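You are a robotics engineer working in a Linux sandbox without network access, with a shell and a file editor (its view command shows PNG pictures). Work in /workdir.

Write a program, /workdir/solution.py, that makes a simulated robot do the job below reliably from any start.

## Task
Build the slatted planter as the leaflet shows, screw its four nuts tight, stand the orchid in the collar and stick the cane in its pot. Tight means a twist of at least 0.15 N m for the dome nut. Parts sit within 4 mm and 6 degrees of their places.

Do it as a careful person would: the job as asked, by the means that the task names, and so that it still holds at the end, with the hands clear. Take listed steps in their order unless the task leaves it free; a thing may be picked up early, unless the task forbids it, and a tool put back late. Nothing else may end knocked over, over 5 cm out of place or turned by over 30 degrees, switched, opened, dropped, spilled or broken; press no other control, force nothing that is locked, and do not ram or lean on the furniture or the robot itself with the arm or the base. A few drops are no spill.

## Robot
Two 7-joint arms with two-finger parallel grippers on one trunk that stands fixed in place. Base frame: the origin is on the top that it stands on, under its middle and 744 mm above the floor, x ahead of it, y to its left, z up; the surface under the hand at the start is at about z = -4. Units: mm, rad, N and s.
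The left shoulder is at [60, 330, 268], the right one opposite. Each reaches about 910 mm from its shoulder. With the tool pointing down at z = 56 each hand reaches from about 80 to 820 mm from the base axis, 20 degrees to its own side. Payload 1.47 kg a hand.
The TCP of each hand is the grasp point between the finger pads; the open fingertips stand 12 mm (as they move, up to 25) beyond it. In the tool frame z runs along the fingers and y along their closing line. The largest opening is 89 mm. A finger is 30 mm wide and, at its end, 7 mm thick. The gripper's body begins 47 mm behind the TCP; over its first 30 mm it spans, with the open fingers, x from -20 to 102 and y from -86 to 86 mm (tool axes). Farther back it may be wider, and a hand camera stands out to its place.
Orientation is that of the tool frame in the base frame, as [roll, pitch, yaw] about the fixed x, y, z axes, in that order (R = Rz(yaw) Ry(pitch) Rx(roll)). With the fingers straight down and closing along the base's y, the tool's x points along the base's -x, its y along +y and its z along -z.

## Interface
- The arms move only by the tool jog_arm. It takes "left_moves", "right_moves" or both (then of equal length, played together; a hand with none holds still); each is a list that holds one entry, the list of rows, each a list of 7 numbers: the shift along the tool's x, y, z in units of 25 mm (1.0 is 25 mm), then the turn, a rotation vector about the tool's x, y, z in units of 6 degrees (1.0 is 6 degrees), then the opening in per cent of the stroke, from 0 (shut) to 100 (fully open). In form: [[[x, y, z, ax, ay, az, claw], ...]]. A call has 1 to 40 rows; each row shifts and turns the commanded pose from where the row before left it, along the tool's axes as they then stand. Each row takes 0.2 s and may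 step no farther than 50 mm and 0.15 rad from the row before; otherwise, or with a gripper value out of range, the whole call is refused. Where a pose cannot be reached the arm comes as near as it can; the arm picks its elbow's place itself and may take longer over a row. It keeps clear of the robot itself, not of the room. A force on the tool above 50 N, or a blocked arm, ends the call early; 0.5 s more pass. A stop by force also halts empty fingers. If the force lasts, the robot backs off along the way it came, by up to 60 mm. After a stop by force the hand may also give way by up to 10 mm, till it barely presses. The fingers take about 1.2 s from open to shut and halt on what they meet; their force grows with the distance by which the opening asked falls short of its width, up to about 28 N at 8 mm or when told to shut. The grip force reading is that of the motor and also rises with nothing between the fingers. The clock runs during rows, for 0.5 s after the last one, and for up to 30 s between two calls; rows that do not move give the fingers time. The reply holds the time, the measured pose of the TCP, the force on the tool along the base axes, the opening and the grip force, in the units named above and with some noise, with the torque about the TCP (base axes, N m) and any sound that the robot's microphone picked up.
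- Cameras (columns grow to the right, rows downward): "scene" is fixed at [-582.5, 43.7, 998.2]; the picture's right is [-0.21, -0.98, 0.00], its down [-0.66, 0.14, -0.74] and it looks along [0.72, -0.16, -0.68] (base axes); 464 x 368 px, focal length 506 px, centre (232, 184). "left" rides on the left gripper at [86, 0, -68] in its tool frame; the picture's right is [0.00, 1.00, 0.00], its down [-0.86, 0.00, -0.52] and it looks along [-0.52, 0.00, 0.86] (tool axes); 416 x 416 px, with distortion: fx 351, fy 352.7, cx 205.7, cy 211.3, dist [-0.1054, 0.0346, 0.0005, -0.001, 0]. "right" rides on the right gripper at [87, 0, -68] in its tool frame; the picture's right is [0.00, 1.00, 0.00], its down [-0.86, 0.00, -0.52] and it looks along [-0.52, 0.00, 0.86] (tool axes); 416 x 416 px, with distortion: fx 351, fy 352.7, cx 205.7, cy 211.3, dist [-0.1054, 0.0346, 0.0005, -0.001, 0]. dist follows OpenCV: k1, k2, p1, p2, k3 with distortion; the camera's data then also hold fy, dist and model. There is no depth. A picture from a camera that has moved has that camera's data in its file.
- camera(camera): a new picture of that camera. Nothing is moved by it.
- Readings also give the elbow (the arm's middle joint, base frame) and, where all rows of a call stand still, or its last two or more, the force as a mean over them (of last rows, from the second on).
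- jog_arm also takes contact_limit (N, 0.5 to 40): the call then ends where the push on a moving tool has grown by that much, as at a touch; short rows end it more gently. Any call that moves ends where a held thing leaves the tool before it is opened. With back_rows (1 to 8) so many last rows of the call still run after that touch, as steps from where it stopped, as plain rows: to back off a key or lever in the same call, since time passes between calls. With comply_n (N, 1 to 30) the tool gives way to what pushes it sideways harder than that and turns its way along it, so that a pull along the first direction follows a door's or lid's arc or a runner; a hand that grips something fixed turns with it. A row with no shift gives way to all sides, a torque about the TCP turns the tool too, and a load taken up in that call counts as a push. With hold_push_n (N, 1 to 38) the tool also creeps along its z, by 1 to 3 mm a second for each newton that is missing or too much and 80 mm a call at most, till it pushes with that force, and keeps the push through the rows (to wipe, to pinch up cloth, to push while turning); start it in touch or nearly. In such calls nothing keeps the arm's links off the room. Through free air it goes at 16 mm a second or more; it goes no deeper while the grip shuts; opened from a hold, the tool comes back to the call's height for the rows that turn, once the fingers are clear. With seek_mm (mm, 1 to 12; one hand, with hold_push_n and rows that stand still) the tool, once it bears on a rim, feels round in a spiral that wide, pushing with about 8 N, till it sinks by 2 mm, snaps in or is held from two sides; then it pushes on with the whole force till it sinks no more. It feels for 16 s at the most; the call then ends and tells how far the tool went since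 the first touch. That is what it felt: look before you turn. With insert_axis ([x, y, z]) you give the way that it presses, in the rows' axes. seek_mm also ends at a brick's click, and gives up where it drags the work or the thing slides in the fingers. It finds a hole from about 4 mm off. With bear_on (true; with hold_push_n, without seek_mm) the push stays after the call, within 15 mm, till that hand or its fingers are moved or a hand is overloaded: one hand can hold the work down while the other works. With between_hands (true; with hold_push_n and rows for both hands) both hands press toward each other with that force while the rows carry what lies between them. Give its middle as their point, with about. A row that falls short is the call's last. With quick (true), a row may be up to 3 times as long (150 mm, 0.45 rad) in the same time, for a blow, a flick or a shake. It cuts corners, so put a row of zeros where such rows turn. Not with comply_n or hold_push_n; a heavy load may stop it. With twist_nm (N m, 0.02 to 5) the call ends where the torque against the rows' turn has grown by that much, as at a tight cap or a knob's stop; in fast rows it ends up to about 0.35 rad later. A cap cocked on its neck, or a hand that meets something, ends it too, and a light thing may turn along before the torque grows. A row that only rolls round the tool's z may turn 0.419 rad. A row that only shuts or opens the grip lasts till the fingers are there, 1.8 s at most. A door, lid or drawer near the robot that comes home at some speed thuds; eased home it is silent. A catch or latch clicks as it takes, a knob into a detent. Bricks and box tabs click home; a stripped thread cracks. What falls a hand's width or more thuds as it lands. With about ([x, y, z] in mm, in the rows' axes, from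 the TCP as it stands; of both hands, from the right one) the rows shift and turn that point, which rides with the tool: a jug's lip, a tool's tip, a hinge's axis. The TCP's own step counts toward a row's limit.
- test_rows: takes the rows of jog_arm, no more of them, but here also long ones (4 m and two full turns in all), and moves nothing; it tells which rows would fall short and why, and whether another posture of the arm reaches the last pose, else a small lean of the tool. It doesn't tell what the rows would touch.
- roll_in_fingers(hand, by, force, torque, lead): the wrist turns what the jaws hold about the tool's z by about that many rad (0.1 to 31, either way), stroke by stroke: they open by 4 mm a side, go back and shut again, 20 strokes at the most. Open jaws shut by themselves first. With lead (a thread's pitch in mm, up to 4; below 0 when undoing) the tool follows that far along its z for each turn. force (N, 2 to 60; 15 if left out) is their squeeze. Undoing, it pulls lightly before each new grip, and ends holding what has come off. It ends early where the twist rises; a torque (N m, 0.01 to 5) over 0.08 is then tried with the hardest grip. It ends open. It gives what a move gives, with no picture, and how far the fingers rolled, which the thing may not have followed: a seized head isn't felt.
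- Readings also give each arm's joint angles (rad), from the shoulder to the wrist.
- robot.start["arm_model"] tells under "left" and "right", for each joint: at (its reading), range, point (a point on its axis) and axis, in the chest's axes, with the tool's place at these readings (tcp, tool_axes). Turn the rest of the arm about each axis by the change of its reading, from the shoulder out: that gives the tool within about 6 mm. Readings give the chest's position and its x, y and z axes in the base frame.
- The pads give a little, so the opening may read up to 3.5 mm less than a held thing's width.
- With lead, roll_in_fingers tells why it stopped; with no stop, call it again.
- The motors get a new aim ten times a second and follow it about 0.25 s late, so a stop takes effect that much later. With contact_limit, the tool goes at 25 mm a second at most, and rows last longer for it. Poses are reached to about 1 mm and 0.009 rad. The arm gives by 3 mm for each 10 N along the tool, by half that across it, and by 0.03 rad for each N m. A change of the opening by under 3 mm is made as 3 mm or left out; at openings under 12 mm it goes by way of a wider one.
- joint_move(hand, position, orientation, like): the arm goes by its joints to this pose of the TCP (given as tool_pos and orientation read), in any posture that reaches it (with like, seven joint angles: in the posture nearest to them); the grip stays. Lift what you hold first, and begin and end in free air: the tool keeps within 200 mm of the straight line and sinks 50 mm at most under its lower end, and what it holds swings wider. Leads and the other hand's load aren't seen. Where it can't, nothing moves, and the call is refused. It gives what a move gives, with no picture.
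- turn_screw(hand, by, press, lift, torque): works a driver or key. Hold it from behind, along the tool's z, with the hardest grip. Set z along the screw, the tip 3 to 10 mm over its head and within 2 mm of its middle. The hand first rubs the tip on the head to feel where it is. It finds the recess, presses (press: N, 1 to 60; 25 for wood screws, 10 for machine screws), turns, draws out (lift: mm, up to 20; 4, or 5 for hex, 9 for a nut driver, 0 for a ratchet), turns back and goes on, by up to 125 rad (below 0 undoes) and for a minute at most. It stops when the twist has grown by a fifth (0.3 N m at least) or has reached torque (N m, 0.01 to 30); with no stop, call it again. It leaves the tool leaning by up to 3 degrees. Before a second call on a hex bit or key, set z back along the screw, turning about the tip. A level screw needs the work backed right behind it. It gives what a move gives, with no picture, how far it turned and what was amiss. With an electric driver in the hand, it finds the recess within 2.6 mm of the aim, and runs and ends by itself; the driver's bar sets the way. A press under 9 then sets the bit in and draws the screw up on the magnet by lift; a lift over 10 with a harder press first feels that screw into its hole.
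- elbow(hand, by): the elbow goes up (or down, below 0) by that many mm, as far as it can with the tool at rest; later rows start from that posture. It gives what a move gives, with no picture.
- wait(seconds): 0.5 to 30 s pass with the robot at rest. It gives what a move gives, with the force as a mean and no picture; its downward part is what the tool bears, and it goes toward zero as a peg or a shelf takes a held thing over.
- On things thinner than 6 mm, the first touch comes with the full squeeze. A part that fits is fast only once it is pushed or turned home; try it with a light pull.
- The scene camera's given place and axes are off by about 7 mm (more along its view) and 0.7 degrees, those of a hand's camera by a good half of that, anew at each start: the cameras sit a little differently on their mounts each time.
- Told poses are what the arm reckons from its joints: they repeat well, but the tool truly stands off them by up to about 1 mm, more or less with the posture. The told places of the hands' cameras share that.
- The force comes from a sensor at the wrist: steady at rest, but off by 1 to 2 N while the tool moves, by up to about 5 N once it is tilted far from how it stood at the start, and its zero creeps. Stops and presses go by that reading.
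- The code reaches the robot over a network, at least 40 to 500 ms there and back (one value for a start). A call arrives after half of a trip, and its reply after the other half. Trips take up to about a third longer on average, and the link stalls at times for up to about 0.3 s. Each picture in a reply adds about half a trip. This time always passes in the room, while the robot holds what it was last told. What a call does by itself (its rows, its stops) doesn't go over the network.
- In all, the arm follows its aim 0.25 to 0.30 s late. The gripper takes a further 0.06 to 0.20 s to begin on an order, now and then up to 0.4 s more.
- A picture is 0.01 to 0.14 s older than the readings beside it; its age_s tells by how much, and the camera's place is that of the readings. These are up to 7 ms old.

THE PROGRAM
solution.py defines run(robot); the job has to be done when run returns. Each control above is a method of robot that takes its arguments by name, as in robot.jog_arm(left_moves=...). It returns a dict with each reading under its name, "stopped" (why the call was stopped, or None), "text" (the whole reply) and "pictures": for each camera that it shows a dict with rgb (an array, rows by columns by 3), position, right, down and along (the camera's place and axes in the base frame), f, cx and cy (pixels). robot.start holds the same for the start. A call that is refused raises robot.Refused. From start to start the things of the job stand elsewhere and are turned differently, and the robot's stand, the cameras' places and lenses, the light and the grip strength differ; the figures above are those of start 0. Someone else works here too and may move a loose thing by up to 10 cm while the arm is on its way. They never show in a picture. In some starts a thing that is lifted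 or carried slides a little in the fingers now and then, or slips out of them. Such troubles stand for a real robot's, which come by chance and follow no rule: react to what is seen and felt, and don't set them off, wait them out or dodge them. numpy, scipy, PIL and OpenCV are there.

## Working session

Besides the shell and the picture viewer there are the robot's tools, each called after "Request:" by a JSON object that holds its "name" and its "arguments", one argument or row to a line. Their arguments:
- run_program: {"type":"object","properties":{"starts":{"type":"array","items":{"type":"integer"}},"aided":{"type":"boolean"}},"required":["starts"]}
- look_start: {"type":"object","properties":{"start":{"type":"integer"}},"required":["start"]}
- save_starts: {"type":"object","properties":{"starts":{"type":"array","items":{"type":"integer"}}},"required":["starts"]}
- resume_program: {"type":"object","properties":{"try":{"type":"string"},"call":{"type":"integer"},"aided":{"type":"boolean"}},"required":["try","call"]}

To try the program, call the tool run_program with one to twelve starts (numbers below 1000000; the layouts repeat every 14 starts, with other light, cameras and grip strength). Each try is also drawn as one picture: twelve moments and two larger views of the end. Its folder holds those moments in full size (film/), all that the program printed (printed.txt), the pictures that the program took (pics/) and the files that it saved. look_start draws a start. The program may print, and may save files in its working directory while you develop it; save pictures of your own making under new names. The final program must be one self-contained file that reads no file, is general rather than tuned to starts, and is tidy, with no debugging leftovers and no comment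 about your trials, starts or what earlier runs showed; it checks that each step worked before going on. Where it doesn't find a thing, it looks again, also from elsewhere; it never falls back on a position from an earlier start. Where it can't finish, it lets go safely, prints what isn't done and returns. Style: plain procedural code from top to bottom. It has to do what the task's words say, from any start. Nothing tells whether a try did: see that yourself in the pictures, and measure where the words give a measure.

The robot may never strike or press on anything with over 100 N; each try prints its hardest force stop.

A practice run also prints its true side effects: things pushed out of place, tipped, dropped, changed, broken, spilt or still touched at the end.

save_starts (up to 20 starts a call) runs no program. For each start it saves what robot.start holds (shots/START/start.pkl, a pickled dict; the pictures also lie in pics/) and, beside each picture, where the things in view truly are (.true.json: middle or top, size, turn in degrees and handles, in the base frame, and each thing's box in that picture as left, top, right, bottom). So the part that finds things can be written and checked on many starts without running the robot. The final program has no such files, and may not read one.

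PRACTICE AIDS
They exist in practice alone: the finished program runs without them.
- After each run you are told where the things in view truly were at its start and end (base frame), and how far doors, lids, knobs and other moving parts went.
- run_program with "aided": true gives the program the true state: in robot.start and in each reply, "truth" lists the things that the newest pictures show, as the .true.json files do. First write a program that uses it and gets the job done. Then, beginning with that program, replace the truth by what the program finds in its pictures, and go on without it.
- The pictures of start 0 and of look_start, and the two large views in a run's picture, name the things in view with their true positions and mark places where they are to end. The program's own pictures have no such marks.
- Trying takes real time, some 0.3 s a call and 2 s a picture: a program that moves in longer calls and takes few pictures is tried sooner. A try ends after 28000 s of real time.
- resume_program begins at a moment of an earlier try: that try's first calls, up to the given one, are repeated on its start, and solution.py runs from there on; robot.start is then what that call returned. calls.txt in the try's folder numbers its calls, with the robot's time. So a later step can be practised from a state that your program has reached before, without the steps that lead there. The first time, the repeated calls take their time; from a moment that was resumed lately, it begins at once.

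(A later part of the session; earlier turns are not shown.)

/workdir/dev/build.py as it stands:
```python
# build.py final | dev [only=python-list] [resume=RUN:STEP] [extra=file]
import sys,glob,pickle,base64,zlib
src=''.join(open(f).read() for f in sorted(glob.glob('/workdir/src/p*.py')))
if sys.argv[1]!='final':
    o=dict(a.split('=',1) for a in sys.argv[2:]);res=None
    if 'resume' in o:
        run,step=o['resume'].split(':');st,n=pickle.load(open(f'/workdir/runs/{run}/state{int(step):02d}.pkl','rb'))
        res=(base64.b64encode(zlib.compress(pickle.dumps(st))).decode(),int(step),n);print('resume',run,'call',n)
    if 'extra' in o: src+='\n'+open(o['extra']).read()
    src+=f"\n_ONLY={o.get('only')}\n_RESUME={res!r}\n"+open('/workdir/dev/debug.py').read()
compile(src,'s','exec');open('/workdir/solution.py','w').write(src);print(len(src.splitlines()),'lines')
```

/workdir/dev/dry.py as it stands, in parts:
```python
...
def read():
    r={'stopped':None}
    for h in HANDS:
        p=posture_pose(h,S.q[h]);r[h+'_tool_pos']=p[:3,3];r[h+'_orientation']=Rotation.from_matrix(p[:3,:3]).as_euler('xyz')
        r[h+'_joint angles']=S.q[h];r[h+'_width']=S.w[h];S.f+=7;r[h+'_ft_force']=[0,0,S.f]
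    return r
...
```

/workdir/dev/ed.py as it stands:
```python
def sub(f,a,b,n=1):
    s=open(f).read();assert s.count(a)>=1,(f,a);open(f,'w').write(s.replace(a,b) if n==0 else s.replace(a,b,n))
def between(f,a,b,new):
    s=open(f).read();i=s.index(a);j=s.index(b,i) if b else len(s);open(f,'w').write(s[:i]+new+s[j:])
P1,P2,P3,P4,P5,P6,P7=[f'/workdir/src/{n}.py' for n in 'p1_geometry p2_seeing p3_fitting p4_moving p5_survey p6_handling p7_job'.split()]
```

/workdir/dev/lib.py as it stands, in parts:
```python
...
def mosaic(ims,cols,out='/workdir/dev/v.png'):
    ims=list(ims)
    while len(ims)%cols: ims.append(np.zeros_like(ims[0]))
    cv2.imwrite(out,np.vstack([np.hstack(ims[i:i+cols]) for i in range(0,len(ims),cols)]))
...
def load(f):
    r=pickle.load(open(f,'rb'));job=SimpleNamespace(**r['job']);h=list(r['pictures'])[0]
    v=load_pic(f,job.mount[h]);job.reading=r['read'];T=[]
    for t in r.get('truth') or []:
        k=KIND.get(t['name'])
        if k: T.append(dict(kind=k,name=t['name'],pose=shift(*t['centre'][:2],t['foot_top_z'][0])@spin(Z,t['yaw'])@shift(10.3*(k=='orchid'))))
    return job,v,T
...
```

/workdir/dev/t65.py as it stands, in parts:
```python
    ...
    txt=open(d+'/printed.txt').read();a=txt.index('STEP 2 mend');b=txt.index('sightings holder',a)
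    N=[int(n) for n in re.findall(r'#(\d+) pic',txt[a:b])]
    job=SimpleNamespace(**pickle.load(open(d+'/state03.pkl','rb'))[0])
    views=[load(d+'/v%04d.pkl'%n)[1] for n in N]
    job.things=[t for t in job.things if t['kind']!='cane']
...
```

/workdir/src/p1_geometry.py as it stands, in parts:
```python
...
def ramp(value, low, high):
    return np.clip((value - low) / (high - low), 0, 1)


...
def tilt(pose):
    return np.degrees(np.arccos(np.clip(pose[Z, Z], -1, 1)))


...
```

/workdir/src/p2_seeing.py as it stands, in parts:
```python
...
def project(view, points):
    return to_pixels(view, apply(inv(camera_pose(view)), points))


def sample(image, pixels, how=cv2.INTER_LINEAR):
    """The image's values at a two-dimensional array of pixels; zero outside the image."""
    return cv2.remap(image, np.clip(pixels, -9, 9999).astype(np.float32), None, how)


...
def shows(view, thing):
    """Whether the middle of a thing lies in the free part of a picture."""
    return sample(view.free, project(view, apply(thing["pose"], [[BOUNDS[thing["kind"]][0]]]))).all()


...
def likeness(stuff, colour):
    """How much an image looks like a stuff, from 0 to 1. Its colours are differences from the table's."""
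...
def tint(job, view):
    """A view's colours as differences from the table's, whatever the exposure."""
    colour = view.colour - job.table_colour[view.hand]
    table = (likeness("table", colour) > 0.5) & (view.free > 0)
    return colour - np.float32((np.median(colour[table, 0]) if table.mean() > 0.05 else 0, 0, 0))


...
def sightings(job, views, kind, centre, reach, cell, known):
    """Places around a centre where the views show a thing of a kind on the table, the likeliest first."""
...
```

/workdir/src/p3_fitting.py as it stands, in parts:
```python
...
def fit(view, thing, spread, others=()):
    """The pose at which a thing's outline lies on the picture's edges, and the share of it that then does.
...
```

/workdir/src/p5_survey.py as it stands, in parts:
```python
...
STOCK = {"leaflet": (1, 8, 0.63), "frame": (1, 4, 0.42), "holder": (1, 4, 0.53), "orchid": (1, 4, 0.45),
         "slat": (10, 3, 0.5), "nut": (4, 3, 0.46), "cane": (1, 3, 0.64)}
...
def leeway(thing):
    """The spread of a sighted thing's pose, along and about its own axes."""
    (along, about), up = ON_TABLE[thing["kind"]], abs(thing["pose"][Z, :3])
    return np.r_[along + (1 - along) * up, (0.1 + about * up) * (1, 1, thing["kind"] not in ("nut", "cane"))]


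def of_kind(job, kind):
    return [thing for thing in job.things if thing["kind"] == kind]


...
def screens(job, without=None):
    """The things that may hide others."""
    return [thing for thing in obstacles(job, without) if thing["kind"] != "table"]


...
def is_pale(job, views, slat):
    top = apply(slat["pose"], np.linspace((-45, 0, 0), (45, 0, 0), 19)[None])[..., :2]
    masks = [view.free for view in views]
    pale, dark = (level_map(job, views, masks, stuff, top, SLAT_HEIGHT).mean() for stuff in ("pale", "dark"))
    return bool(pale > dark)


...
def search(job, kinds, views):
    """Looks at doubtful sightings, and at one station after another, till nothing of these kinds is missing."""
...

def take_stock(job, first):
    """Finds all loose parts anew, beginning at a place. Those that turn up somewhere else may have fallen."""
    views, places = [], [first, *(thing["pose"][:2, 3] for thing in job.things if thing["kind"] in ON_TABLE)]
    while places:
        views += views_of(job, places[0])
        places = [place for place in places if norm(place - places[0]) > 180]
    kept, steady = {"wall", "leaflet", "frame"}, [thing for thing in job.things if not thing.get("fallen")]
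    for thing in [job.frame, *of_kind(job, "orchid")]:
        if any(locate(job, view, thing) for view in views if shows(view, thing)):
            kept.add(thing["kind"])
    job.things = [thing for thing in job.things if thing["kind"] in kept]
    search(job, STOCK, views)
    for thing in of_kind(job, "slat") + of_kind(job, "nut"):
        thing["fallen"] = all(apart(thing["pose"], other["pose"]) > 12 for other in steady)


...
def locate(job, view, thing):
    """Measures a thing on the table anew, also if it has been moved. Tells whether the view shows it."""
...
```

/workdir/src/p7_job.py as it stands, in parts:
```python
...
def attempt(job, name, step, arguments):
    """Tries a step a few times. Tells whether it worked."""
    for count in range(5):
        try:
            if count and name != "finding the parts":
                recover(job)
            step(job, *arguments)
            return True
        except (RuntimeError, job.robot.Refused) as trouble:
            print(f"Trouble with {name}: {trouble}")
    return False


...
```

```bash
cd /workdir; rm -rf src_bak6; cp -r src src_bak6; python3 dev/build.py dev; python3 -m pyflakes solution.py 2>/dev/null | head; df -h /workdir | tail -1
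```

```text
1954 lines
/dev/vda        252G  6.1G   76G   8% /
```

Request:
{"name": "run_program", "arguments": {
  "starts": [53,54,55,56,57,58,59,60,61,62,63,65],
  "aided": true
}}

```text
start 53: the program ran to its end; ended at 1600 s after 681 calls; force stops 0; side effects: none; picture: runs/026_start53/film.png
truly, at the start (base frame, mm): planter frame middle [378.0, -192.0, 49.0], turned -98.0 degrees; dark slat middle [229.0, -169.0, 3.0], turned 91.0 degrees; dark slat middle [328.0, 15.0, 3.0], turned 2.0 degrees; pale slat middle [317.0, -320.0, 3.0], turned 6.0 degrees; pale slat middle [344.0, -615.0, 3.0], turned 23.0 degrees; dark slat middle [363.0, -62.0, 3.0], turned -23.0 degrees; dark slat middle [315.0, 87.0, 3.0], turned -7.0 degrees; pale slat middle [313.0, -389.0, 3.0], turned -1.0 degrees; pale slat middle [184.0, -428.0, 3.0], turned -2.0 degrees; dark slat middle [310.0, 134.0, 3.0], turned 0.0 degrees; potted orchid middle [571.0, -575.0, 99.0], turned 167.0 degrees; orchid cane middle [414.0, -521.0, 65.0], turned -100.0 degrees; dome nut middle [486.0, 43.0, 5.0], turned -162.0 degrees; dome nut middle [491.0, -283.0, 5.0], turned 140.0 degrees; dome nut middle [511.0, -18.0, 5.0], turned -177.0 degrees; dome nut middle [494.0, -118.0, 5.0], turned -162.0 degrees
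truly, at the end (base frame, mm): planter frame middle [377.0, -194.0, 49.0], turned -98.0 degrees; dark slat middle [369.0, -250.0, 29.0], turned 171.0 degrees; dark slat middle [386.0, -139.0, 29.0], turned 172.0 degrees; pale slat middle [432.0, -202.0, 71.0], turned -98.0 degrees; pale slat middle [432.0, -202.0, 43.0], turned 81.0 degrees; dark slat middle [369.0, -250.0, 85.0], turned -9.0 degrees; dark slat middle [369.0, -249.0, 57.0], turned 172.0 degrees; pale slat middle [322.0, -185.0, 43.0], turned 82.0 degrees; pale slat middle [322.0, -185.0, 71.0], turned 82.0 degrees; dark slat middle [385.0, -139.0, 85.0], turned -8.0 degrees; dark slat middle [386.0, -139.0, 57.0], turned 171.0 degrees; potted orchid middle [375.0, -203.0, 125.0], turned 82.0 degrees; orchid cane middle [377.0, -193.0, 151.0], turned 10.0 degrees; dome nut middle [424.0, -257.0, 101.0], turned 125.0 degrees; dome nut middle [330.0, -130.0, 101.0], turned -174.0 degrees; dome nut middle [313.0, -241.0, 101.0], turned 144.0 degrees

start 54: the program ran to its end; ended at 1495 s after 667 calls; force stops 0; side effects: none; picture: runs/026_start54/film.png
truly, at the start (base frame, mm): planter frame middle [291.0, -83.0, 47.0], turned 158.0 degrees; dark slat middle [251.0, 49.0, 2.0], turned 2.0 degrees; dark slat middle [262.0, 97.0, 2.0], turned 6.0 degrees; pale slat middle [389.0, -207.0, 2.0], turned 7.0 degrees; pale slat middle [342.0, -520.0, 2.0], turned -147.0 degrees; dark slat middle [293.0, 155.0, 2.0], turned -174.0 degrees; dark slat middle [260.0, 201.0, 2.0], turned 3.0 degrees; pale slat middle [204.0, -245.0, 2.0], turned -17.0 degrees; pale slat middle [217.0, -364.0, 2.0], turned 7.0 degrees; dark slat middle [344.0, 274.0, 2.0], turned -170.0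 degrees; dark slat middle [369.0, 409.0, 2.0], turned 40.0 degrees; potted orchid middle [500.0, -372.0, 98.0], turned 164.0 degrees; orchid cane middle [286.0, -430.0, 64.0], turned -75.0 degrees; dome nut middle [362.0, -260.0, 4.0], turned 143.0 degrees; dome nut middle [387.0, 66.0, 4.0], turned -179.0 degrees; dome nut middle [487.0, 311.0, 4.0], turned -21.0 degrees
truly, at the end (base frame, mm): planter frame middle [294.0, -71.0, 47.0], turned 155.0 degrees; dark slat middle [344.0, -95.0, 83.0], turned 65.0 degrees; dark slat middle [243.0, -47.0, 83.0], turned -115.0 degrees; pale slat middle [318.0, -20.0, 42.0], turned 155.0 degrees; pale slat middle [271.0, -121.0, 42.0], turned 155.0 degrees; dark slat middle [345.0, -95.0, 56.0], turned -115.0 degrees; dark slat middle [243.0, -46.0, 56.0], turned -115.0 degrees; pale slat middle [318.0, -20.0, 69.0], turned -25.0 degrees; pale slat middle [270.0, -122.0, 69.0], turned -25.0 degrees; dark slat middle [244.0, -47.0, 28.0], turned -115.0 degrees; dark slat middle [345.0, -95.0, 28.0], turned -115.0 degrees; potted orchid middle [286.0, -67.0, 124.0], turned -24.0 degrees; orchid cane middle [294.0, -72.0, 150.0], turned -41.0 degrees; dome nut middle [219.0, -97.0, 99.0], turned 112.0 degrees; dome nut middle [321.0, -145.0, 99.0], turned 168.0 degrees; dome nut middle [368.0, -44.0, 99.0], turned -142.0 degrees

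start 55: the program ran to its end; ended at 1394 s after 693 calls; force stops 0; side effects: none; picture: runs/026_start55/film.png
truly, at the start (base frame, mm): planter frame middle [351.0, 247.0, 45.0], turned -92.0 degrees; dark slat middle [329.0, 369.0, -1.0], turned -6.0 degrees; dark slat middle [327.0, 421.0, -1.0], turned -4.0 degrees; pale slat middle [438.0, 45.0, -1.0], turned 22.0 degrees; pale slat middle [172.0, 229.0, -1.0], turned -81.0 degrees; dark slat middle [423.0, 657.0, -1.0], turned -65.0 degrees; dark slat middle [369.0, 526.0, -1.0], turned 4.0 degrees; pale slat middle [136.0, 67.0, -1.0], turned 13.0 degrees; pale slat middle [334.0, -39.0, -1.0], turned -3.0 degrees; dark slat middle [353.0, 481.0, -1.0], turned -4.0 degrees; dark slat middle [248.0, 620.0, -1.0], turned -100.0 degrees; potted orchid middle [553.0, -62.0, 95.0], turned 11.0 degrees; orchid cane middle [387.0, -127.0, 61.0], turned -84.0 degrees; dome nut middle [470.0, 220.0, 1.0], turned -91.0 degrees; dome nut middle [529.0, 523.0, 1.0], turned 35.0 degrees; dome nut middle [483.0, 280.0, 1.0], turned -128.0 degrees
truly, at the end (base frame, mm): planter frame middle [355.0, 252.0, 45.0], turned -91.0 degrees; dark slat middle [356.0, 309.0, 25.0], turned -1.0 degrees; dark slat middle [355.0, 197.0, 53.0], turned 179.0 degrees; pale slat middle [412.0, 252.0, 39.0], turned -91.0 degrees; pale slat middle [299.0, 254.0, 67.0], turned -91.0 degrees; dark slat middle [354.0, 197.0, 25.0], turned 179.0 degrees; dark slat middle [356.0, 308.0, 81.0], turned 179.0 degrees; pale slat middle [412.0, 252.0, 67.0], turned -91.0 degrees; pale slat middle [299.0, 253.0, 39.0], turned 89.0 degrees; dark slat middle [355.0, 197.0, 81.0], turned -1.0 degrees; dark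 slat middle [357.0, 309.0, 53.0], turned 179.0 degrees; potted orchid middle [354.0, 261.0, 121.0], turned -93.0 degrees; orchid cane middle [355.0, 252.0, 147.0], turned -87.0 degrees; dome nut middle [410.0, 195.0, 97.0], turned -98.0 degrees; dome nut middle [298.0, 197.0, 97.0], turned 121.0 degrees; dome nut middle [300.0, 309.0, 97.0], turned 13.0 degrees

start 56: the program ran to its end; ended at 2680 s after 1086 calls; force stops 0; side effects: none; picture: runs/026_start56/film.png
truly, at the start (base frame, mm): planter frame middle [375.0, -108.0, 45.0], turned -96.0 degrees; dark slat middle [153.0, -172.0, -1.0], turned -81.0 degrees; dark slat middle [364.0, 27.0, -1.0], turned 9.0 degrees; pale slat middle [316.0, -222.0, -1.0], turned 1.0 degrees; pale slat middle [339.0, -269.0, -1.0], turned 4.0 degrees; dark slat middle [486.0, 112.0, -1.0], turned -88.0 degrees; dark slat middle [408.0, 322.0, -1.0], turned -171.0 degrees; pale slat middle [206.0, -370.0, -1.0], turned 3.0 degrees; pale slat middle [211.0, -457.0, -1.0], turned -9.0 degrees; dark slat middle [280.0, 111.0, -1.0], turned -15.0 degrees; dark slat middle [174.0, 237.0, -1.0], turned -7.0 degrees; potted orchid middle [480.0, -438.0, 95.0], turned -51.0 degrees; orchid cane middle [360.0, -503.0, 61.0], turned -98.0 degrees; dome nut middle [124.0, 41.0, 1.0], turned 111.0 degrees; dome nut middle [357.0, 384.0, 1.0], turned -127.0 degrees; dome nut middle [443.0, 154.0, 1.0], turned -108.0 degrees
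truly, at the end (base frame, mm): planter frame middle [376.0, -108.0, 45.0], turned -96.0 degrees; dark slat middle [153.0, -172.0, -1.0], turned -81.0 degrees; dark slat middle [381.0, -52.0, 25.0], turned -6.0 degrees; pale slat middle [432.0, -114.0, 67.0], turned -95.0 degrees; pale slat middle [321.0, -102.0, 39.0], turned -96.0 degrees; dark slat middle [382.0, -53.0, 53.0], turned 174.0 degrees; dark slat middle [371.0, -164.0, 53.0], turned 175.0 degrees; pale slat middle [206.0, -370.0, -1.0], turned 3.0 degrees; pale slat middle [432.0, -113.0, 39.0], turned -96.0 degrees; dark slat middle [371.0, -164.0, 25.0], turned -6.0 degrees; dark slat middle [174.0, 237.0, -1.0], turned -7.0 degrees; potted orchid middle [480.0, -438.0, 95.0], turned -51.0 degrees; orchid cane middle [360.0, -503.0, 61.0], turned -98.0 degrees; dome nut middle [124.0, 41.0, 1.0], turned 111.0 degrees; dome nut middle [357.0, 384.0, 1.0], turned -127.0 degrees; dome nut middle [443.0, 154.0, 1.0], turned -108.0 degrees

start 57: the program ran to its end; ended at 1639 s after 723 calls; force stops 0; side effects: none; picture: runs/026_start57/film.png
truly, at the start (base frame, mm): planter frame middle [314.0, -157.0, 47.0], turned -119.0 degrees; dark slat middle [97.0, -132.0, 1.0], turned -144.0 degrees; dark slat middle [129.0, -2.0, 1.0], turned -45.0 degrees; pale slat middle [231.0, -279.0, 1.0], turned -4.0 degrees; pale slat middle [313.0, -338.0, 1.0], turned 164.0 degrees; dark slat middle [302.0, 144.0, 1.0], turned -41.0 degrees; dark slat middle [445.0, 304.0, 1.0], turned -74.0 degrees; pale slat middle [380.0, -582.0, 1.0], turned 9.0 degrees; pale slat middle [219.0, -430.0, 1.0], turned -6.0 degrees; dark slat middle [534.0, 129.0, 1.0], turned -131.0 degrees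; dark slat middle [277.0, 233.0, 1.0], turned 170.0 degrees; potted orchid middle [387.0, -462.0, 97.0], turned 167.0 degrees; orchid cane middle [163.0, -530.0, 63.0], turned -65.0 degrees; dome nut middle [354.0, -20.0, 3.0], turned 7.0 degrees; dome nut middle [191.0, 329.0, 3.0], turned -88.0 degrees; dome nut middle [161.0, 217.0, 3.0], turned 11.0 degrees
truly, at the end (base frame, mm): planter frame middle [318.0, -157.0, 47.0], turned -119.0 degrees; dark slat middle [346.0, -109.0, 83.0], turned -29.0 degrees; dark slat middle [291.0, -206.0, 83.0], turned -29.0 degrees; pale slat middle [367.0, -185.0, 69.0], turned -120.0 degrees; pale slat middle [269.0, -130.0, 41.0], turned 61.0 degrees; dark slat middle [346.0, -109.0, 55.0], turned -29.0 degrees; dark slat middle [291.0, -206.0, 27.0], turned -29.0 degrees; pale slat middle [368.0, -185.0, 41.0], turned 61.0 degrees; pale slat middle [269.0, -130.0, 69.0], turned -119.0 degrees; dark slat middle [345.0, -109.0, 27.0], turned 151.0 degrees; dark slat middle [291.0, -206.0, 55.0], turned 150.0 degrees; potted orchid middle [314.0, -165.0, 123.0], turned 62.0 degrees; orchid cane middle [317.0, -156.0, 149.0], turned 55.0 degrees; dome nut middle [242.0, -178.0, 99.0], turned -56.0 degrees; dome nut middle [297.0, -81.0, 99.0], turned -102.0 degrees; dome nut middle [394.0, -136.0, 99.0], turned 158.0 degrees

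start 58: the program ran to its end; ended at 1340 s after 636 calls; force stops 0; side effects: none; picture: runs/026_start58/film.png
truly, at the start (base frame, mm): planter frame middle [242.0, -114.0, 47.0], turned 106.0 degrees; dark slat middle [248.0, 11.0, 2.0], turned -174.0 degrees; dark slat middle [328.0, 54.0, 2.0], turned 1.0 degrees; pale slat middle [314.0, -291.0, 2.0], turned 32.0 degrees; pale slat middle [428.0, -63.0, 2.0], turned 104.0 degrees; dark slat middle [323.0, 113.0, 2.0], turned -178.0 degrees; dark slat middle [326.0, 165.0, 2.0], turned 0.0 degrees; pale slat middle [338.0, -386.0, 2.0], turned -178.0 degrees; pale slat middle [561.0, -436.0, 2.0], turned -10.0 degrees; dark slat middle [253.0, 221.0, 2.0], turned 18.0 degrees; dark slat middle [528.0, 168.0, 2.0], turned 176.0 degrees; potted orchid middle [467.0, -325.0, 98.0], turned -90.0 degrees; orchid cane middle [345.0, -537.0, 64.0], turned -111.0 degrees; dome nut middle [366.0, 11.0, 4.0], turned -110.0 degrees; dome nut middle [547.0, 121.0, 4.0], turned 101.0 degrees; dome nut middle [370.0, -132.0, 4.0], turned -40.0 degrees
truly, at the end (base frame, mm): planter frame middle [243.0, -114.0, 47.0], turned 106.0 degrees; dark slat middle [259.0, -168.0, 83.0], turned -164.0 degrees; dark slat middle [228.0, -60.0, 83.0], turned -164.0 degrees; pale slat middle [189.0, -130.0, 41.0], turned 106.0 degrees; pale slat middle [297.0, -99.0, 41.0], turned 106.0 degrees; dark slat middle [228.0, -61.0, 55.0], turned -164.0 degrees; dark slat middle [258.0, -168.0, 27.0], turned 16.0 degrees; pale slat middle [190.0, -130.0, 69.0], turned 106.0 degrees; pale slat middle [298.0, -99.0, 69.0], turned 106.0 degrees; dark slat middle [260.0, -168.0, 55.0], turned 16.0 degrees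; dark slat middle [228.0, -60.0, 27.0], turned -164.0 degrees; potted orchid middle [246.0, -123.0, 124.0], turned 106.0 degrees; orchid cane middle [243.0, -113.0, 150.0], turned 27.0 degrees; dome nut middle [205.0, -183.0, 99.0], turned -162.0 degrees; dome nut middle [313.0, -152.0, 99.0], turned 50.0 degrees; dome nut middle [282.0, -45.0, 99.0], turned 151.0 degrees

start 59: the program ran to its end; ended at 1493 s after 688 calls; force stops 0; side effects: none; picture: runs/026_start59/film.png
truly, at the start (base frame, mm): planter frame middle [478.0, 143.0, 51.0], turned 175.0 degrees; dark slat middle [261.0, 347.0, 6.0], turned 131.0 degrees; dark slat middle [290.0, 214.0, 6.0], turned 133.0 degrees; pale slat middle [258.0, 138.0, 6.0], turned -8.0 degrees; pale slat middle [420.0, -35.0, 6.0], turned -14.0 degrees; dark slat middle [288.0, 498.0, 6.0], turned -81.0 degrees; dark slat middle [488.0, 433.0, 6.0], turned 168.0 degrees; pale slat middle [262.0, 90.0, 6.0], turned 161.0 degrees; pale slat middle [232.0, -108.0, 6.0], turned -11.0 degrees; dark slat middle [597.0, 320.0, 6.0], turned -106.0 degrees; potted orchid middle [529.0, -214.0, 102.0], turned 62.0 degrees; dome nut middle [672.0, 443.0, 8.0], turned 96.0 degrees; dome nut middle [493.0, 318.0, 8.0], turned -171.0 degrees; dome nut middle [567.0, 504.0, 8.0], turned -83.0 degrees; dome nut middle [489.0, 252.0, 8.0], turned -106.0 degrees; leaflet middle [714.0, 175.0, 131.0], turned -102.0 degrees
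truly, at the end (base frame, mm): planter frame middle [479.0, 146.0, 51.0], turned 176.0 degrees; dark slat middle [535.0, 142.0, 87.0], turned 86.0 degrees; dark slat middle [535.0, 143.0, 59.0], turned 86.0 degrees; pale slat middle [476.0, 91.0, 73.0], turned -4.0 degrees; pale slat middle [483.0, 202.0, 45.0], turned -4.0 degrees; dark slat middle [423.0, 151.0, 87.0], turned -93.0 degrees; dark slat middle [423.0, 150.0, 31.0], turned 86.0 degrees; pale slat middle [483.0, 203.0, 73.0], turned -4.0 degrees; pale slat middle [476.0, 90.0, 45.0], turned -4.0 degrees; dark slat middle [424.0, 149.0, 59.0], turned 86.0 degrees; dark slat middle [535.0, 142.0, 31.0], turned -94.0 degrees; potted orchid middle [470.0, 147.0, 128.0], turned -3.0 degrees; orchid cane middle [481.0, 146.0, 154.0], turned -31.0 degrees; dome nut middle [427.0, 206.0, 103.0], turned -92.0 degrees; dome nut middle [531.0, 87.0, 103.0], turned 55.0 degrees; dome nut middle [538.0, 198.0, 103.0], turned 149.0 degrees

start 60: the program ran to its end; ended at 1310 s after 664 calls; force stops 0; side effects: none; picture: runs/026_start60/film.png
truly, at the start (base frame, mm): planter frame middle [544.0, -59.0, 47.0], turned 115.0 degrees; dark slat middle [335.0, -119.0, 1.0], turned 162.0 degrees; dark slat middle [481.0, 124.0, 1.0], turned 136.0 degrees; pale slat middle [739.0, 230.0, 1.0], turned 102.0 degrees; pale slat middle [670.0, -7.0, 1.0], turned 100.0 degrees; dark slat middle [250.0, 87.0, 1.0], turned 98.0 degrees; dark slat middle [218.0, 245.0, 1.0], turned -118.0 degrees; pale slat middle [634.0, 171.0, 1.0], turned -79.0 degrees; pale slat middle [813.0, -10.0, 1.0], turned -105.0 degrees; dark slat middle [111.0, -90.0, 1.0], turned 110.0 degrees; dark slat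 middle [189.0, -9.0, 1.0], turned 88.0 degrees; potted orchid middle [844.0, 320.0, 97.0], turned 41.0 degrees; orchid cane middle [874.0, 201.0, 63.0], turned 27.0 degrees; dome nut middle [190.0, 139.0, 3.0], turned 0.0 degrees; dome nut middle [528.0, 241.0, 3.0], turned 164.0 degrees; dome nut middle [373.0, 136.0, 3.0], turned 54.0 degrees
truly, at the end (base frame, mm): planter frame middle [548.0, -58.0, 47.0], turned 115.0 degrees; dark slat middle [525.0, -7.0, 27.0], turned -155.0 degrees; dark slat middle [572.0, -108.0, 27.0], turned 25.0 degrees; pale slat middle [600.0, -35.0, 69.0], turned -65.0 degrees; pale slat middle [599.0, -34.0, 41.0], turned 114.0 degrees; dark slat middle [571.0, -109.0, 55.0], turned -155.0 degrees; dark slat middle [524.0, -8.0, 83.0], turned -155.0 degrees; pale slat middle [497.0, -82.0, 41.0], turned -65.0 degrees; pale slat middle [498.0, -82.0, 69.0], turned -66.0 degrees; dark slat middle [572.0, -109.0, 83.0], turned -156.0 degrees; dark slat middle [526.0, -7.0, 55.0], turned -156.0 degrees; potted orchid middle [553.0, -66.0, 123.0], turned 116.0 degrees; orchid cane middle [549.0, -57.0, 149.0], turned -70.0 degrees; dome nut middle [521.0, -132.0, 99.0], turned -71.0 degrees; dome nut middle [576.0, 16.0, 99.0], turned 176.0 degrees; dome nut middle [622.0, -86.0, 99.0], turned 11.0 degrees

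start 61: the program ran to its end; ended at 1337 s after 671 calls; force stops 0; side effects: none; picture: runs/026_start61/film.png
truly, at the start (base frame, mm): planter frame middle [427.0, -111.0, 47.0], turned 91.0 degrees; dark slat middle [406.0, 241.0, 1.0], turned -91.0 degrees; dark slat middle [563.0, -101.0, 1.0], turned -84.0 degrees; pale slat middle [298.0, -317.0, 1.0], turned 136.0 degrees; pale slat middle [674.0, -448.0, 1.0], turned -8.0 degrees; dark slat middle [527.0, 261.0, 1.0], turned -106.0 degrees; pale slat middle [168.0, -459.0, 1.0], turned -112.0 degrees; pale slat middle [395.0, -402.0, 1.0], turned 0.0 degrees; dark slat middle [342.0, 75.0, 1.0], turned 116.0 degrees; potted orchid middle [468.0, -286.0, 97.0], turned 102.0 degrees; orchid cane middle [432.0, -537.0, 63.0], turned -57.0 degrees; dome nut middle [259.0, -208.0, 3.0], turned 37.0 degrees; dome nut middle [231.0, -160.0, 3.0], turned -42.0 degrees; dome nut middle [462.0, 131.0, 3.0], turned -14.0 degrees; dome nut middle [522.0, 55.0, 3.0], turned -116.0 degrees; leaflet middle [697.0, -127.0, 127.0], turned -85.0 degrees
truly, at the end (base frame, mm): planter frame middle [430.0, -107.0, 47.0], turned 90.0 degrees; dark slat middle [429.0, -52.0, 27.0], turned -179.0 degrees; dark slat middle [431.0, -163.0, 83.0], turned -179.0 degrees; pale slat middle [486.0, -107.0, 69.0], turned -90.0 degrees; pale slat middle [485.0, -106.0, 41.0], turned 90.0 degrees; dark slat middle [430.0, -52.0, 83.0], turned -180.0 degrees; dark slat middle [429.0, -51.0, 55.0], turned -180.0 degrees; pale slat middle [374.0, -108.0, 69.0], turned 91.0 degrees; pale slat middle [374.0, -107.0, 41.0], turned 90.0 degrees; dark slat middle [430.0, -163.0, 27.0], turned 0.0 degrees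; dark slat middle [429.0, -163.0, 55.0], turned -180.0 degrees; potted orchid middle [430.0, -116.0, 123.0], turned 91.0 degrees; orchid cane middle [431.0, -109.0, 149.0], turned 64.0 degrees; dome nut middle [373.0, -52.0, 99.0], turned 88.0 degrees; dome nut middle [485.0, -51.0, 99.0], turned 18.0 degrees; dome nut middle [374.0, -164.0, 99.0], turned -77.0 degrees

start 62: the program ran to its end; ended at 1603 s after 896 calls; force stops 0; side effects: none; picture: runs/026_start62/film.png
truly, at the start (base frame, mm): planter frame middle [259.0, -313.0, 51.0], turned -94.0 degrees; dark slat middle [577.0, -39.0, 5.0], turned -144.0 degrees; pale slat middle [383.0, -394.0, 5.0], turned -110.0 degrees; pale slat middle [264.0, -479.0, 5.0], turned -8.0 degrees; dark slat middle [462.0, 82.0, 5.0], turned 167.0 degrees; pale slat middle [-3.0, -608.0, 5.0], turned -84.0 degrees; pale slat middle [59.0, -480.0, 5.0], turned 19.0 degrees; dark slat middle [273.0, -189.0, 5.0], turned -22.0 degrees; dark slat middle [321.0, 192.0, 5.0], turned -39.0 degrees; potted orchid middle [307.0, -631.0, 101.0], turned -5.0 degrees; orchid cane middle [183.0, -640.0, 67.0], turned -103.0 degrees; dome nut middle [427.0, -207.0, 7.0], turned 20.0 degrees; dome nut middle [384.0, -58.0, 7.0], turned -42.0 degrees; dome nut middle [447.0, -100.0, 7.0], turned 18.0 degrees; leaflet middle [567.0, -351.0, 131.0], turned -101.0 degrees; cane holder middle [181.0, -637.0, 15.0], turned -103.0 degrees
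truly, at the end (base frame, mm): planter frame middle [261.0, -315.0, 51.0], turned -95.0 degrees; dark slat middle [266.0, -259.0, 31.0], turned 175.0 degrees; dark slat middle [266.0, -260.0, 87.0], turned -5.0 degrees; pale slat middle [206.0, -310.0, 45.0], turned -95.0 degrees; pale slat middle [317.0, -320.0, 45.0], turned 85.0 degrees; dark slat middle [256.0, -371.0, 31.0], turned 175.0 degrees; dark slat middle [256.0, -372.0, 59.0], turned 175.0 degrees; pale slat middle [317.0, -321.0, 73.0], turned -95.0 degrees; pale slat middle [206.0, -311.0, 73.0], turned -95.0 degrees; dark slat middle [256.0, -371.0, 87.0], turned 175.0 degrees; dark slat middle [267.0, -260.0, 59.0], turned -5.0 degrees; potted orchid middle [261.0, -324.0, 127.0], turned 84.0 degrees; orchid cane middle [261.0, -314.0, 153.0], turned 70.0 degrees; dome nut middle [210.0, -254.0, 103.0], turned 144.0 degrees; dome nut middle [200.0, -366.0, 103.0], turned -33.0 degrees; dome nut middle [322.0, -265.0, 103.0], turned 15.0 degrees

start 63: the program ran to its end; ended at 1782 s after 952 calls; force stops 0; side effects: none; picture: runs/026_start63/film.png
truly, at the start (base frame, mm): planter frame middle [332.0, -203.0, 46.0], turned 0.0 degrees; dark slat middle [205.0, -6.0, 0.0], turned -27.0 degrees; dark slat middle [291.0, 50.0, 0.0], turned -2.0 degrees; pale slat middle [192.0, -142.0, 0.0], turned 83.0 degrees; pale slat middle [243.0, -302.0, 0.0], turned -6.0 degrees; dark slat middle [314.0, 325.0, 0.0], turned 174.0 degrees; dark slat middle [426.0, -86.0, 0.0], turned -23.0 degrees; pale slat middle [222.0, -340.0, 0.0], turned -5.0 degrees; pale slat middle [218.0, -428.0, 0.0], turned -24.0 degrees; dark slat middle [519.0, 168.0, 0.0], turned -34.0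 degrees; dark slat middle [204.0, 285.0, 0.0], turned 159.0 degrees; potted orchid middle [446.0, -465.0, 96.0], turned 55.0 degrees; dome nut middle [276.0, 129.0, 2.0], turned 44.0 degrees; dome nut middle [464.0, 258.0, 2.0], turned -163.0 degrees; dome nut middle [611.0, 85.0, 2.0], turned 83.0 degrees; dome nut middle [457.0, 68.0, 2.0], turned 161.0 degrees
truly, at the end (base frame, mm): planter frame middle [336.0, -202.0, 46.0], turned -1.0 degrees; dark slat middle [392.0, -204.0, 54.0], turned -91.0 degrees; dark slat middle [392.0, -203.0, 26.0], turned 89.0 degrees; pale slat middle [338.0, -147.0, 40.0], turned 178.0 degrees; pale slat middle [335.0, -259.0, 40.0], turned -2.0 degrees; dark slat middle [280.0, -201.0, 54.0], turned 88.0 degrees; dark slat middle [393.0, -204.0, 82.0], turned -91.0 degrees; pale slat middle [338.0, -147.0, 68.0], turned -1.0 degrees; pale slat middle [335.0, -259.0, 68.0], turned -2.0 degrees; dark slat middle [280.0, -201.0, 26.0], turned -91.0 degrees; dark slat middle [281.0, -202.0, 82.0], turned -91.0 degrees; potted orchid middle [328.0, -202.0, 122.0], turned -1.0 degrees; orchid cane middle [338.0, -205.0, 148.0], turned -53.0 degrees; dome nut middle [391.0, -260.0, 98.0], turned 63.0 degrees; dome nut middle [281.0, -145.0, 98.0], turned 101.0 degrees; dome nut middle [393.0, -148.0, 98.0], turned 50.0 degrees

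start 65: the program ran to its end; ended at 1420 s after 653 calls; force stops 0; side effects: none; picture: runs/026_start65/film.png
truly, at the start (base frame, mm): planter frame middle [415.0, -94.0, 47.0], turned 177.0 degrees; dark slat middle [192.0, -51.0, 1.0], turned 128.0 degrees; dark slat middle [293.0, 99.0, 1.0], turned 4.0 degrees; pale slat middle [205.0, -183.0, 1.0], turned 11.0 degrees; pale slat middle [571.0, -332.0, 1.0], turned -27.0 degrees; dark slat middle [282.0, 51.0, 1.0], turned -180.0 degrees; dark slat middle [375.0, 188.0, 1.0], turned 14.0 degrees; pale slat middle [285.0, -353.0, 1.0], turned 24.0 degrees; pale slat middle [299.0, -252.0, 1.0], turned -167.0 degrees; dark slat middle [199.0, 165.0, 1.0], turned 22.0 degrees; dark slat middle [240.0, 271.0, 1.0], turned -25.0 degrees; potted orchid middle [504.0, -479.0, 97.0], turned -126.0 degrees; orchid cane middle [259.0, -454.0, 63.0], turned -93.0 degrees; dome nut middle [397.0, 63.0, 3.0], turned 86.0 degrees; dome nut middle [124.0, 256.0, 3.0], turned 0.0 degrees; dome nut middle [276.0, 361.0, 3.0], turned -15.0 degrees
truly, at the end (base frame, mm): planter frame middle [416.0, -96.0, 47.0], turned 177.0 degrees; dark slat middle [472.0, -98.0, 27.0], turned 87.0 degrees; dark slat middle [360.0, -94.0, 55.0], turned -93.0 degrees; pale slat middle [419.0, -40.0, 69.0], turned -2.0 degrees; pale slat middle [414.0, -152.0, 69.0], turned 178.0 degrees; dark slat middle [473.0, -99.0, 55.0], turned 88.0 degrees; dark slat middle [361.0, -92.0, 27.0], turned 88.0 degrees; pale slat middle [414.0, -152.0, 41.0], turned 177.0 degrees; pale slat middle [419.0, -40.0, 41.0], turned -3.0 degrees; dark slat middle [360.0, -94.0, 83.0], turned -92.0 degrees; dark slat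 middle [472.0, -98.0, 83.0], turned 87.0 degrees; potted orchid middle [408.0, -95.0, 123.0], turned -4.0 degrees; orchid cane middle [416.0, -96.0, 149.0], turned -66.0 degrees; dome nut middle [475.0, -42.0, 99.0], turned 101.0 degrees; dome nut middle [358.0, -149.0, 99.0], turned 11.0 degrees; dome nut middle [363.0, -37.0, 99.0], turned 156.0 degrees
```

```bash
cd /workdir; for d in runs/026_start*; do echo "== ${d: -2} $(grep -E '^(Trouble|CRASH|Not done|The planter)' $d/printed.txt | sed 's/Trouble with//' | cut -c1-85 | uniq -c | sed 's/^ *1 //' | tr '\n' ';')"; done; for d in runs/026_start*; do grep "^TRUTH" $d/printed.txt | tail -1 | grep -oE "\('( frame|d cane|orchid)'[^)]*\)" | tr -d "\n'" | sed 's/\.0//g'; echo; done
```

```text
== 53 The planter is finished.;
== 54 The planter is finished.;
== 55 The planter is finished.;
== 56  a slat of layer 1: stopped in row 6 (right hand): the held thing left the tool; the ; a slat of layer 1: stopped in row 5 (left hand): the held thing left the tool; the c; a slat of layer 2: no slat is within reach;      5  a slat of layer 4: no slat is within reach;Not done: a slat of layer 4, a slat of layer 5, a slat of layer 5, a nut, a nut, a nu;
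== 57 The planter is finished.;
== 58 The planter is finished.;
== 59 The planter is finished.;
== 60 The planter is finished.;
== 61 The planter is finished.;
== 62  the cane: the cane cannot be brought to its place;The planter is finished.;
== 63  a slat of layer 5: stopped in row 6 (right hand): the held thing left the tool; the ; a nut: the nut does not go into its place; a nut: stopped (left hand): the held thing left the tool; the commanded pose is now ;The planter is finished.;
== 65 The planter is finished.;
( frame, [377, -194, 49], -98, 0)(orchid, [375, -203, 125], 82, 0)(d cane, [377, -193, 151], 10, 0)
( frame, [294, -71, 47], 155, 0)(orchid, [286, -67, 124], -24, 0)(d cane, [294, -72, 150], -41, 2)
( frame, [355, 252, 45], -91, 0)(orchid, [354, 261, 121], -93, 0)(d cane, [355, 252, 147], -87, 2)
( frame, [376, -108, 45], -96, 0)(orchid, [480, -438, 95], -51, 0)(d cane, [360, -503, 61], -98, 3)
( frame, [318, -157, 47], -119, 0)(orchid, [314, -165, 123], 62, 0)(d cane, [317, -156, 149], 55, 2)
( frame, [243, -114, 47], 106, 0)(orchid, [246, -123, 124], 106, 0)(d cane, [243, -113, 150], 27, 1)
( frame, [479, 146, 51], 176, 0)(orchid, [470, 147, 128], -3, 0)(d cane, [481, 146, 154], -31, 0)
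( frame, [548, -58, 47], 115, 0)(orchid, [553, -66, 123], 116, 0)(d cane, [549, -57, 149], -70, 0)
( frame, [430, -107, 47], 90, 0)(orchid, [430, -116, 123], 91, 0)(d cane, [431, -109, 149], 64, 3)
( frame, [261, -315, 51], -95, 0)(orchid, [261, -324, 127], 84, 0)(d cane, [261, -314, 153], 70, 1)
( frame, [336, -202, 46], -1, 0)(orchid, [328, -202, 122], -1, 0)(d cane, [338, -205, 148], -53, 2)
( frame, [416, -96, 47], 177, 0)(orchid, [408, -95, 123], -4, 0)(d cane, [416, -96, 149], -66, 2)
```

```bash
cd /workdir; grep -nE "^(STEP|Trouble)|sightings slat|NEWPOS pale" runs/026_start56/printed.txt | sed -e 's/\[[0-9.]*s\]//; s/  */ /g; s/\.0//g' | cut -c1-190 | sed -n '2,32p'; cd dev; cat > t67.py <<'E'
from lib import *
job=SimpleNamespace(**pickle.load(open(f'/workdir/runs/026_start56/state08.pkl','rb'))[0])
print([(t['kind'],t.get('pale'),t['pose'][:2,3].round(),round(tilt(t['pose']))) for t in job.things if t['kind']=='slat'],job.table_colour)
E
python3 t67.py
```

```text
160: sightings slat 0.92(487,111,93) 0.89(277,111,165) 0.85(409,324,9) 0.84(364,27,9) 0.81(337,-270,3) 0.79(172,237,174) 0.76(313,-222,0) 0.76(148,-171,99) 0.70(214,-372,3) 0.69(205,-459,171
163:STEP 1 a slat of layer 1 call 58 real 361s
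179:Trouble with a slat of layer 1: stopped in row 6 (right hand): the held thing left the tool; the commanded pose is now the measured one
238: sightings slat 0.87(481,111,84) 0.82(277,111,165) 0.79(406,321,9) 0.79(364,27,9) 0.78(172,237,174) 0.77(151,-174,99) 0.53(211,-456,171) 
246: sightings slat 
256: sightings slat 0.39(214,-369,3) 0.36(337,-270,6) 
266: sightings slat 0.35(214,-369,3) 
273: sightings slat 0.35(214,-369,3) 
283: sightings slat 0.35(214,-369,3) 
293: sightings slat 0.35(214,-369,3) 
302: sightings slat 0.38(211,-369,3) 
311: sightings slat 0.38(211,-369,3) 
320: sightings slat 0.38(211,-369,3) 
329: sightings slat 0.38(211,-369,3) 
338: sightings slat 0.38(211,-369,3) 
346: sightings slat 0.38(211,-369,3) 
355: sightings slat 0.38(211,-369,3) 
364: sightings slat 0.38(211,-369,3) 
377: sightings slat 0.83(481,114,84) 
394:STEP 1 a slat of layer 1 call 184 real 717s
409:Trouble with a slat of layer 1: stopped in row 5 (left hand): the held thing left the tool; the commanded pose is now the measured one
469: sightings slat 0.88(481,111,84) 0.83(277,111,165) 0.81(409,318,6) 0.80(361,24,9) 0.79(172,237,174) 0.75(151,-171,99) 0.38(211,-453,168) 
474: sightings slat 0.39(211,-453,168) 
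481: sightings slat 0.39(211,-453,168) 
491: sightings slat 0.51(211,-456,171) 0.35(214,-369,3) 
500: sightings slat 0.35(214,-369,3) 
510: sightings slat 0.35(214,-369,3) 
520: sightings slat 0.35(214,-369,3) 
529: sightings slat 0.37(214,-369,3) 
538: sightings slat 0.37(214,-369,3) 
547: sightings slat 0.37(214,-369,3) 
[('slat', False, array([172., 237.]), 0), ('slat', False, array([ 154., -174.]), 0)] {'left': array([ 5.44, -0.07,  0.26], dtype=float32), 'right': array([4.67, 0.07, 0.2 ], dtype=float32)}
```

```bash
cd /workdir/dev; cat > t68.py <<'E'
from lib import *
import re
d='/workdir/runs/026_start56';L=open(d+'/printed.txt').read().split('\n')
N=[int(n) for n in re.findall(r'#(\d+) pic','\n'.join(L[179:238]))];ims=[];ms=[]
for n in N:
    job,v,T=load(d+'/v%04d.pkl'%n);u=project(v,np.array([[[206,-370,6],[339,-269,6],[260,-320,-8]]]))
    if sample(v.free,u)[0,:2].any():
        t=tint(job,v);print(n,v.hand,sample(t,u)[0].round(2).tolist().__repr__().replace('0000','')[:0],sample(t,u)[0].ravel(),sample(v.lens['rgb'],u)[0].ravel())
        ims.append(v.lens['rgb'][::2,::2,::-1]);ms.append((np.dstack([likeness(s,t) for s in('dark','table','pale')])*255).astype(np.uint8)[::2,::2])
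mosaic(ims[:5]+ms[:5],len(ims[:5]))
E
python3 t68.py
```

```text
73 left  [ 0.05  0.16  0.07  0.06  0.14  0.08 -0.33  0.19  0.18] [255 234 167 254 236 167 175 156 100]
75 left  [ 0.    0.    0.    0.1   0.09  0.1   0.08 -0.01  0.  ] [  0   0   0 255 248 172 227 245 189]
77 left  [ 0.06  0.08  0.03  0.05  0.08  0.06  0.02  0.   -0.01] [255 254 189 252 250 180 226 242 189]
82 right  [ 0.09  0.32  0.09  0.06  0.33  0.1  -0.04 -0.02  0.01] [188 125  93 183 121  88 115 110  88]
84 right  [ 0.08  0.33  0.11  0.15  0.3   0.09 -0.02 -0.03  0.03] [167 111  80 174 118  87 104 100  79]
97 left  [ 0.13  0.1   0.08  0.07  0.16  0.12  0.05 -0.01  0.  ] [254 246 174 254 232 158 209 227 175]
99 left  [ 0.1   0.13  0.09  0.09  0.13  0.11 -0.02 -0.01  0.03] [253 237 165 252 234 160 195 213 159]
101 left  [ 0.1   0.12  0.1   0.07  0.16  0.12  0.02  0.01 -0.01] [254 241 167 253 232 157 208 221 172]
103 left  [ 0.1   0.09  0.07  0.04  0.15  0.12  0.   -0.02  0.02] [254 249 178 254 233 158 205 225 169]
```

View /workdir/dev/v.png

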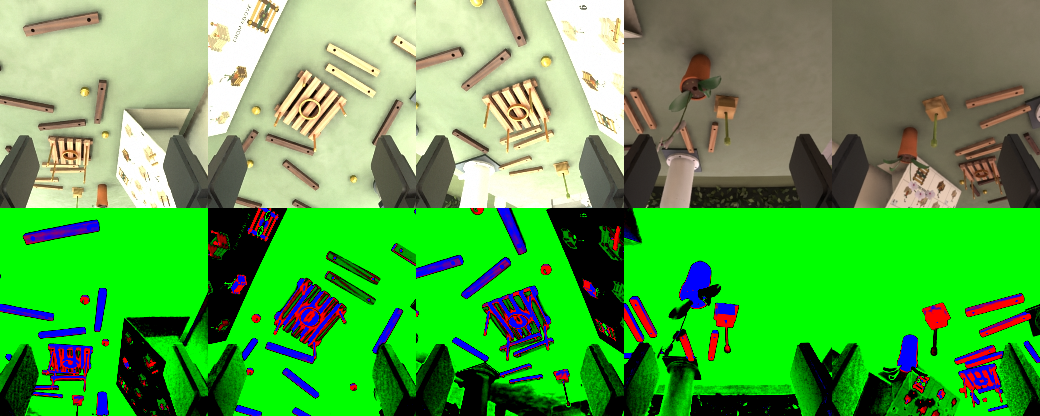

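```bash
cd /workdir/dev; cat > e5.py <<'E'
from ed import *
sub(P2,'''    """A view's colours as differences from the table's, whatever the exposure."""
    colour = view.colour - job.table_colour[view.hand]
''','''    """A view's colours as differences from the table's, whatever the exposure. A clipped red counts for more."""
    colour = view.colour - job.table_colour[view.hand]
    colour[..., 1] += 1.5 * ramp(view.lens["rgb"][..., 0] / 255, 0.95, 0.98) * np.clip(colour[..., 1], 0, 0.1)
''')
between(P5,'''    kept, steady = {"wall"''','''    search(job, STOCK, views)
    for thing in of_kind(job, "slat")''','''    steady = [thing for thing in job.things if not thing.get("fallen")]
    job.things = [thing for thing in steady if still_there(job, views, thing)]
''')
sub(P5,'def take_stock(','''def still_there(job, views, thing):
    """Whether a thing need not be sought anew."""
    views = [view for view in views if shows(view, thing)]
    if thing["kind"] in ("frame", "orchid"):
        return any(locate(job, view, thing) for view in views) or thing is job.frame
    if thing["kind"] in ("slat", "nut"):
        return any(fit(view, thing, leeway(thing) / 2, screens(job, thing))[1] > 0.85 for view in views)
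    return thing["kind"] in ("wall", "leaflet")


def take_stock(''')
E
python3 e5.py; cat > t69.py <<'E'
from lib import *
import re
d='/workdir/runs/026_start56';L=open(d+'/printed.txt').read().split('\n')
N=[int(n) for n in re.findall(r'#(\d+) pic','\n'.join(L[179:238]))]
V=[load(d+'/v%04d.pkl'%n)[1] for n in N];job=load(d+'/v%04d.pkl'%N[0])[0]
print([(t['kind'],still_there(job,V,t)) for t in job.things if not still_there(job,V,t)])
for views in (V,[v for v in V if v.hand=='left']):
  known=[t for t in screens(job) if t['kind'] not in('slat','nut','holder','cane')]
  for k in ('holder','slat','nut'):
    S=sightings(job,views,k,np.array([250,0]),950,STOCK[k][1],known);known+=S[:STOCK[k][0]]
    print(k,' '.join('%.2f%s'%(t['score'],'dp'[is_pale(job,views,t)] if k=='slat' else '') for t in S[:STOCK[k][0]+2]))
E
python3 t69.py; cd ..;  F(){ grep -v "err \|REFUSED" | sed -e 's/\[[0-9.]*s\]//; s/  */ /g; s/M \[.*\] q7 [-0-9.]*//; s/ q \[.*//; s/jog_a//' | cut -c1-115; }; grep -m1 -B32 "Trouble with the cane" runs/026_start62/printed.txt | grep -E "pivot|pic" | F | tail -9;  grep -m1 -B24 "Trouble with a nut: the nut does" runs/026_start63/printed.txt | F
```

```text
[('cane', False), ('holder', False)]
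holder 0.80
slat 0.87d 0.82d 0.79d 0.79d 0.78d 0.77d 0.70p 0.69p 0.68p 0.58p
nut 0.90 0.88 0.88 0.82
holder 0.78
slat 0.87d 0.82d 0.81d 0.80d 0.78d 0.77d 0.74p 0.70p 0.60p 0.57p
nut 0.88 0.88 0.87 0.82
 #839 pic
 fit pivot (262.5 -307.9 360.6 h-95.4 t0.5) d[ 0.03 -0.86 -0.2 0.78 -0. -0.31] share 0.70 
 fit pivot (262.5 -307.9 360.2 h-95.6 t14.1) d[-0.11 0.01 -0.38 0.65 -0.02 0. ] share 0.90 
 #841 pic
 fit pivot (262.9 -308.3 361.0 h-95.2 t0.7) d[ 0.36 0.09 -0.03 -0. -0.12 0.03] share 0.87 
 fit pivot (263.0 -308.6 361.7 h-95.3 t13.5) d[ 0.05 0.13 0.77 -1.17 0.15 0.03] share 0.64 
 #843 pic
 fit pivot (263.0 -308.3 360.9 h-95.3 t0.5) d[ 0.42 -0.18 -0.14 0.28 -0.21 -0.07] share 0.66 
 fit pivot (262.9 -308.2 360.0 h-95.4 t13.8) d[-0.25 -0.09 -0.82 0.83 -0.17 -0.05] share 0.91 
 #708 1322s  l [ 394.9 -144.4 132. ] F [0.4, -0.5, 1.0] oF0  w 21.1 24.8 q {'contact_limit': 2.5} STOP stopped in r
 #709 pic
 fit pivot (394.6 -149.0 106.5 h88.1 t0.3) d[-0.72 0.9 -0.01 -0. -0. -0. ] share 0.54 
 #710 1324s  l [ 394.5 -144.2 143.9] F [0.4, -0.6, 0.0] oF0  w 21.1 25.2 q 
 #711 pic
 fit pivot (394.8 -148.3 118.4 h88.1 t0.3) d[-0.19 0.11 -0.01 -0. 0. 0. ] share 0.54 
 fit frame (335.8 -203.1 -6.6 h-1.9 t0.0) d[-0.02 0.11 -0.09 0.01 0.01 -0.03] share 0.82 
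 #712 1326s  l [ 385.9 -144.2 132.2] F [0.1, -0.5, 0.0] oF0  w 21.1 25.2 q 
 #713 1327s  l [ 386.1 -144.4 132. ] F [0.0, 0.0, 0.7] oF0  w 21.1 25.0 q {'contact_limit': 2.5} STOP stopped in ro
 #714 1328s  l [ 385.8 -144.3 135.5] F [0.2, -0.4, 0.2] oF0  w 21.1 24.6 q 
 #715 1329s  l [ 391.5 -144.2 135.8] F [0.5, -0.4, 0.0] oF0  w 21.1 25.2 q {'contact_limit': 4} 
 #716 1331s  l [ 391.9 -144.7 131.7] F [0.3, -0.6, 0.6] oF0  w 21.1 24.8 q {'contact_limit': 2.5} STOP stopped in r
 #717 pic
 fit pivot (392.1 -149.6 106.2 h88.1 t0.3) d[-0.99 0.11 -0.01 -0. -0. -0. ] share 0.65 
 #718 1333s  l [ 391.2 -144.2 144.2] F [0.3, -0.5, -0.5] oF0  w 21.1 25.1 q 
Trouble with a nut: the nut does not go into its place
```

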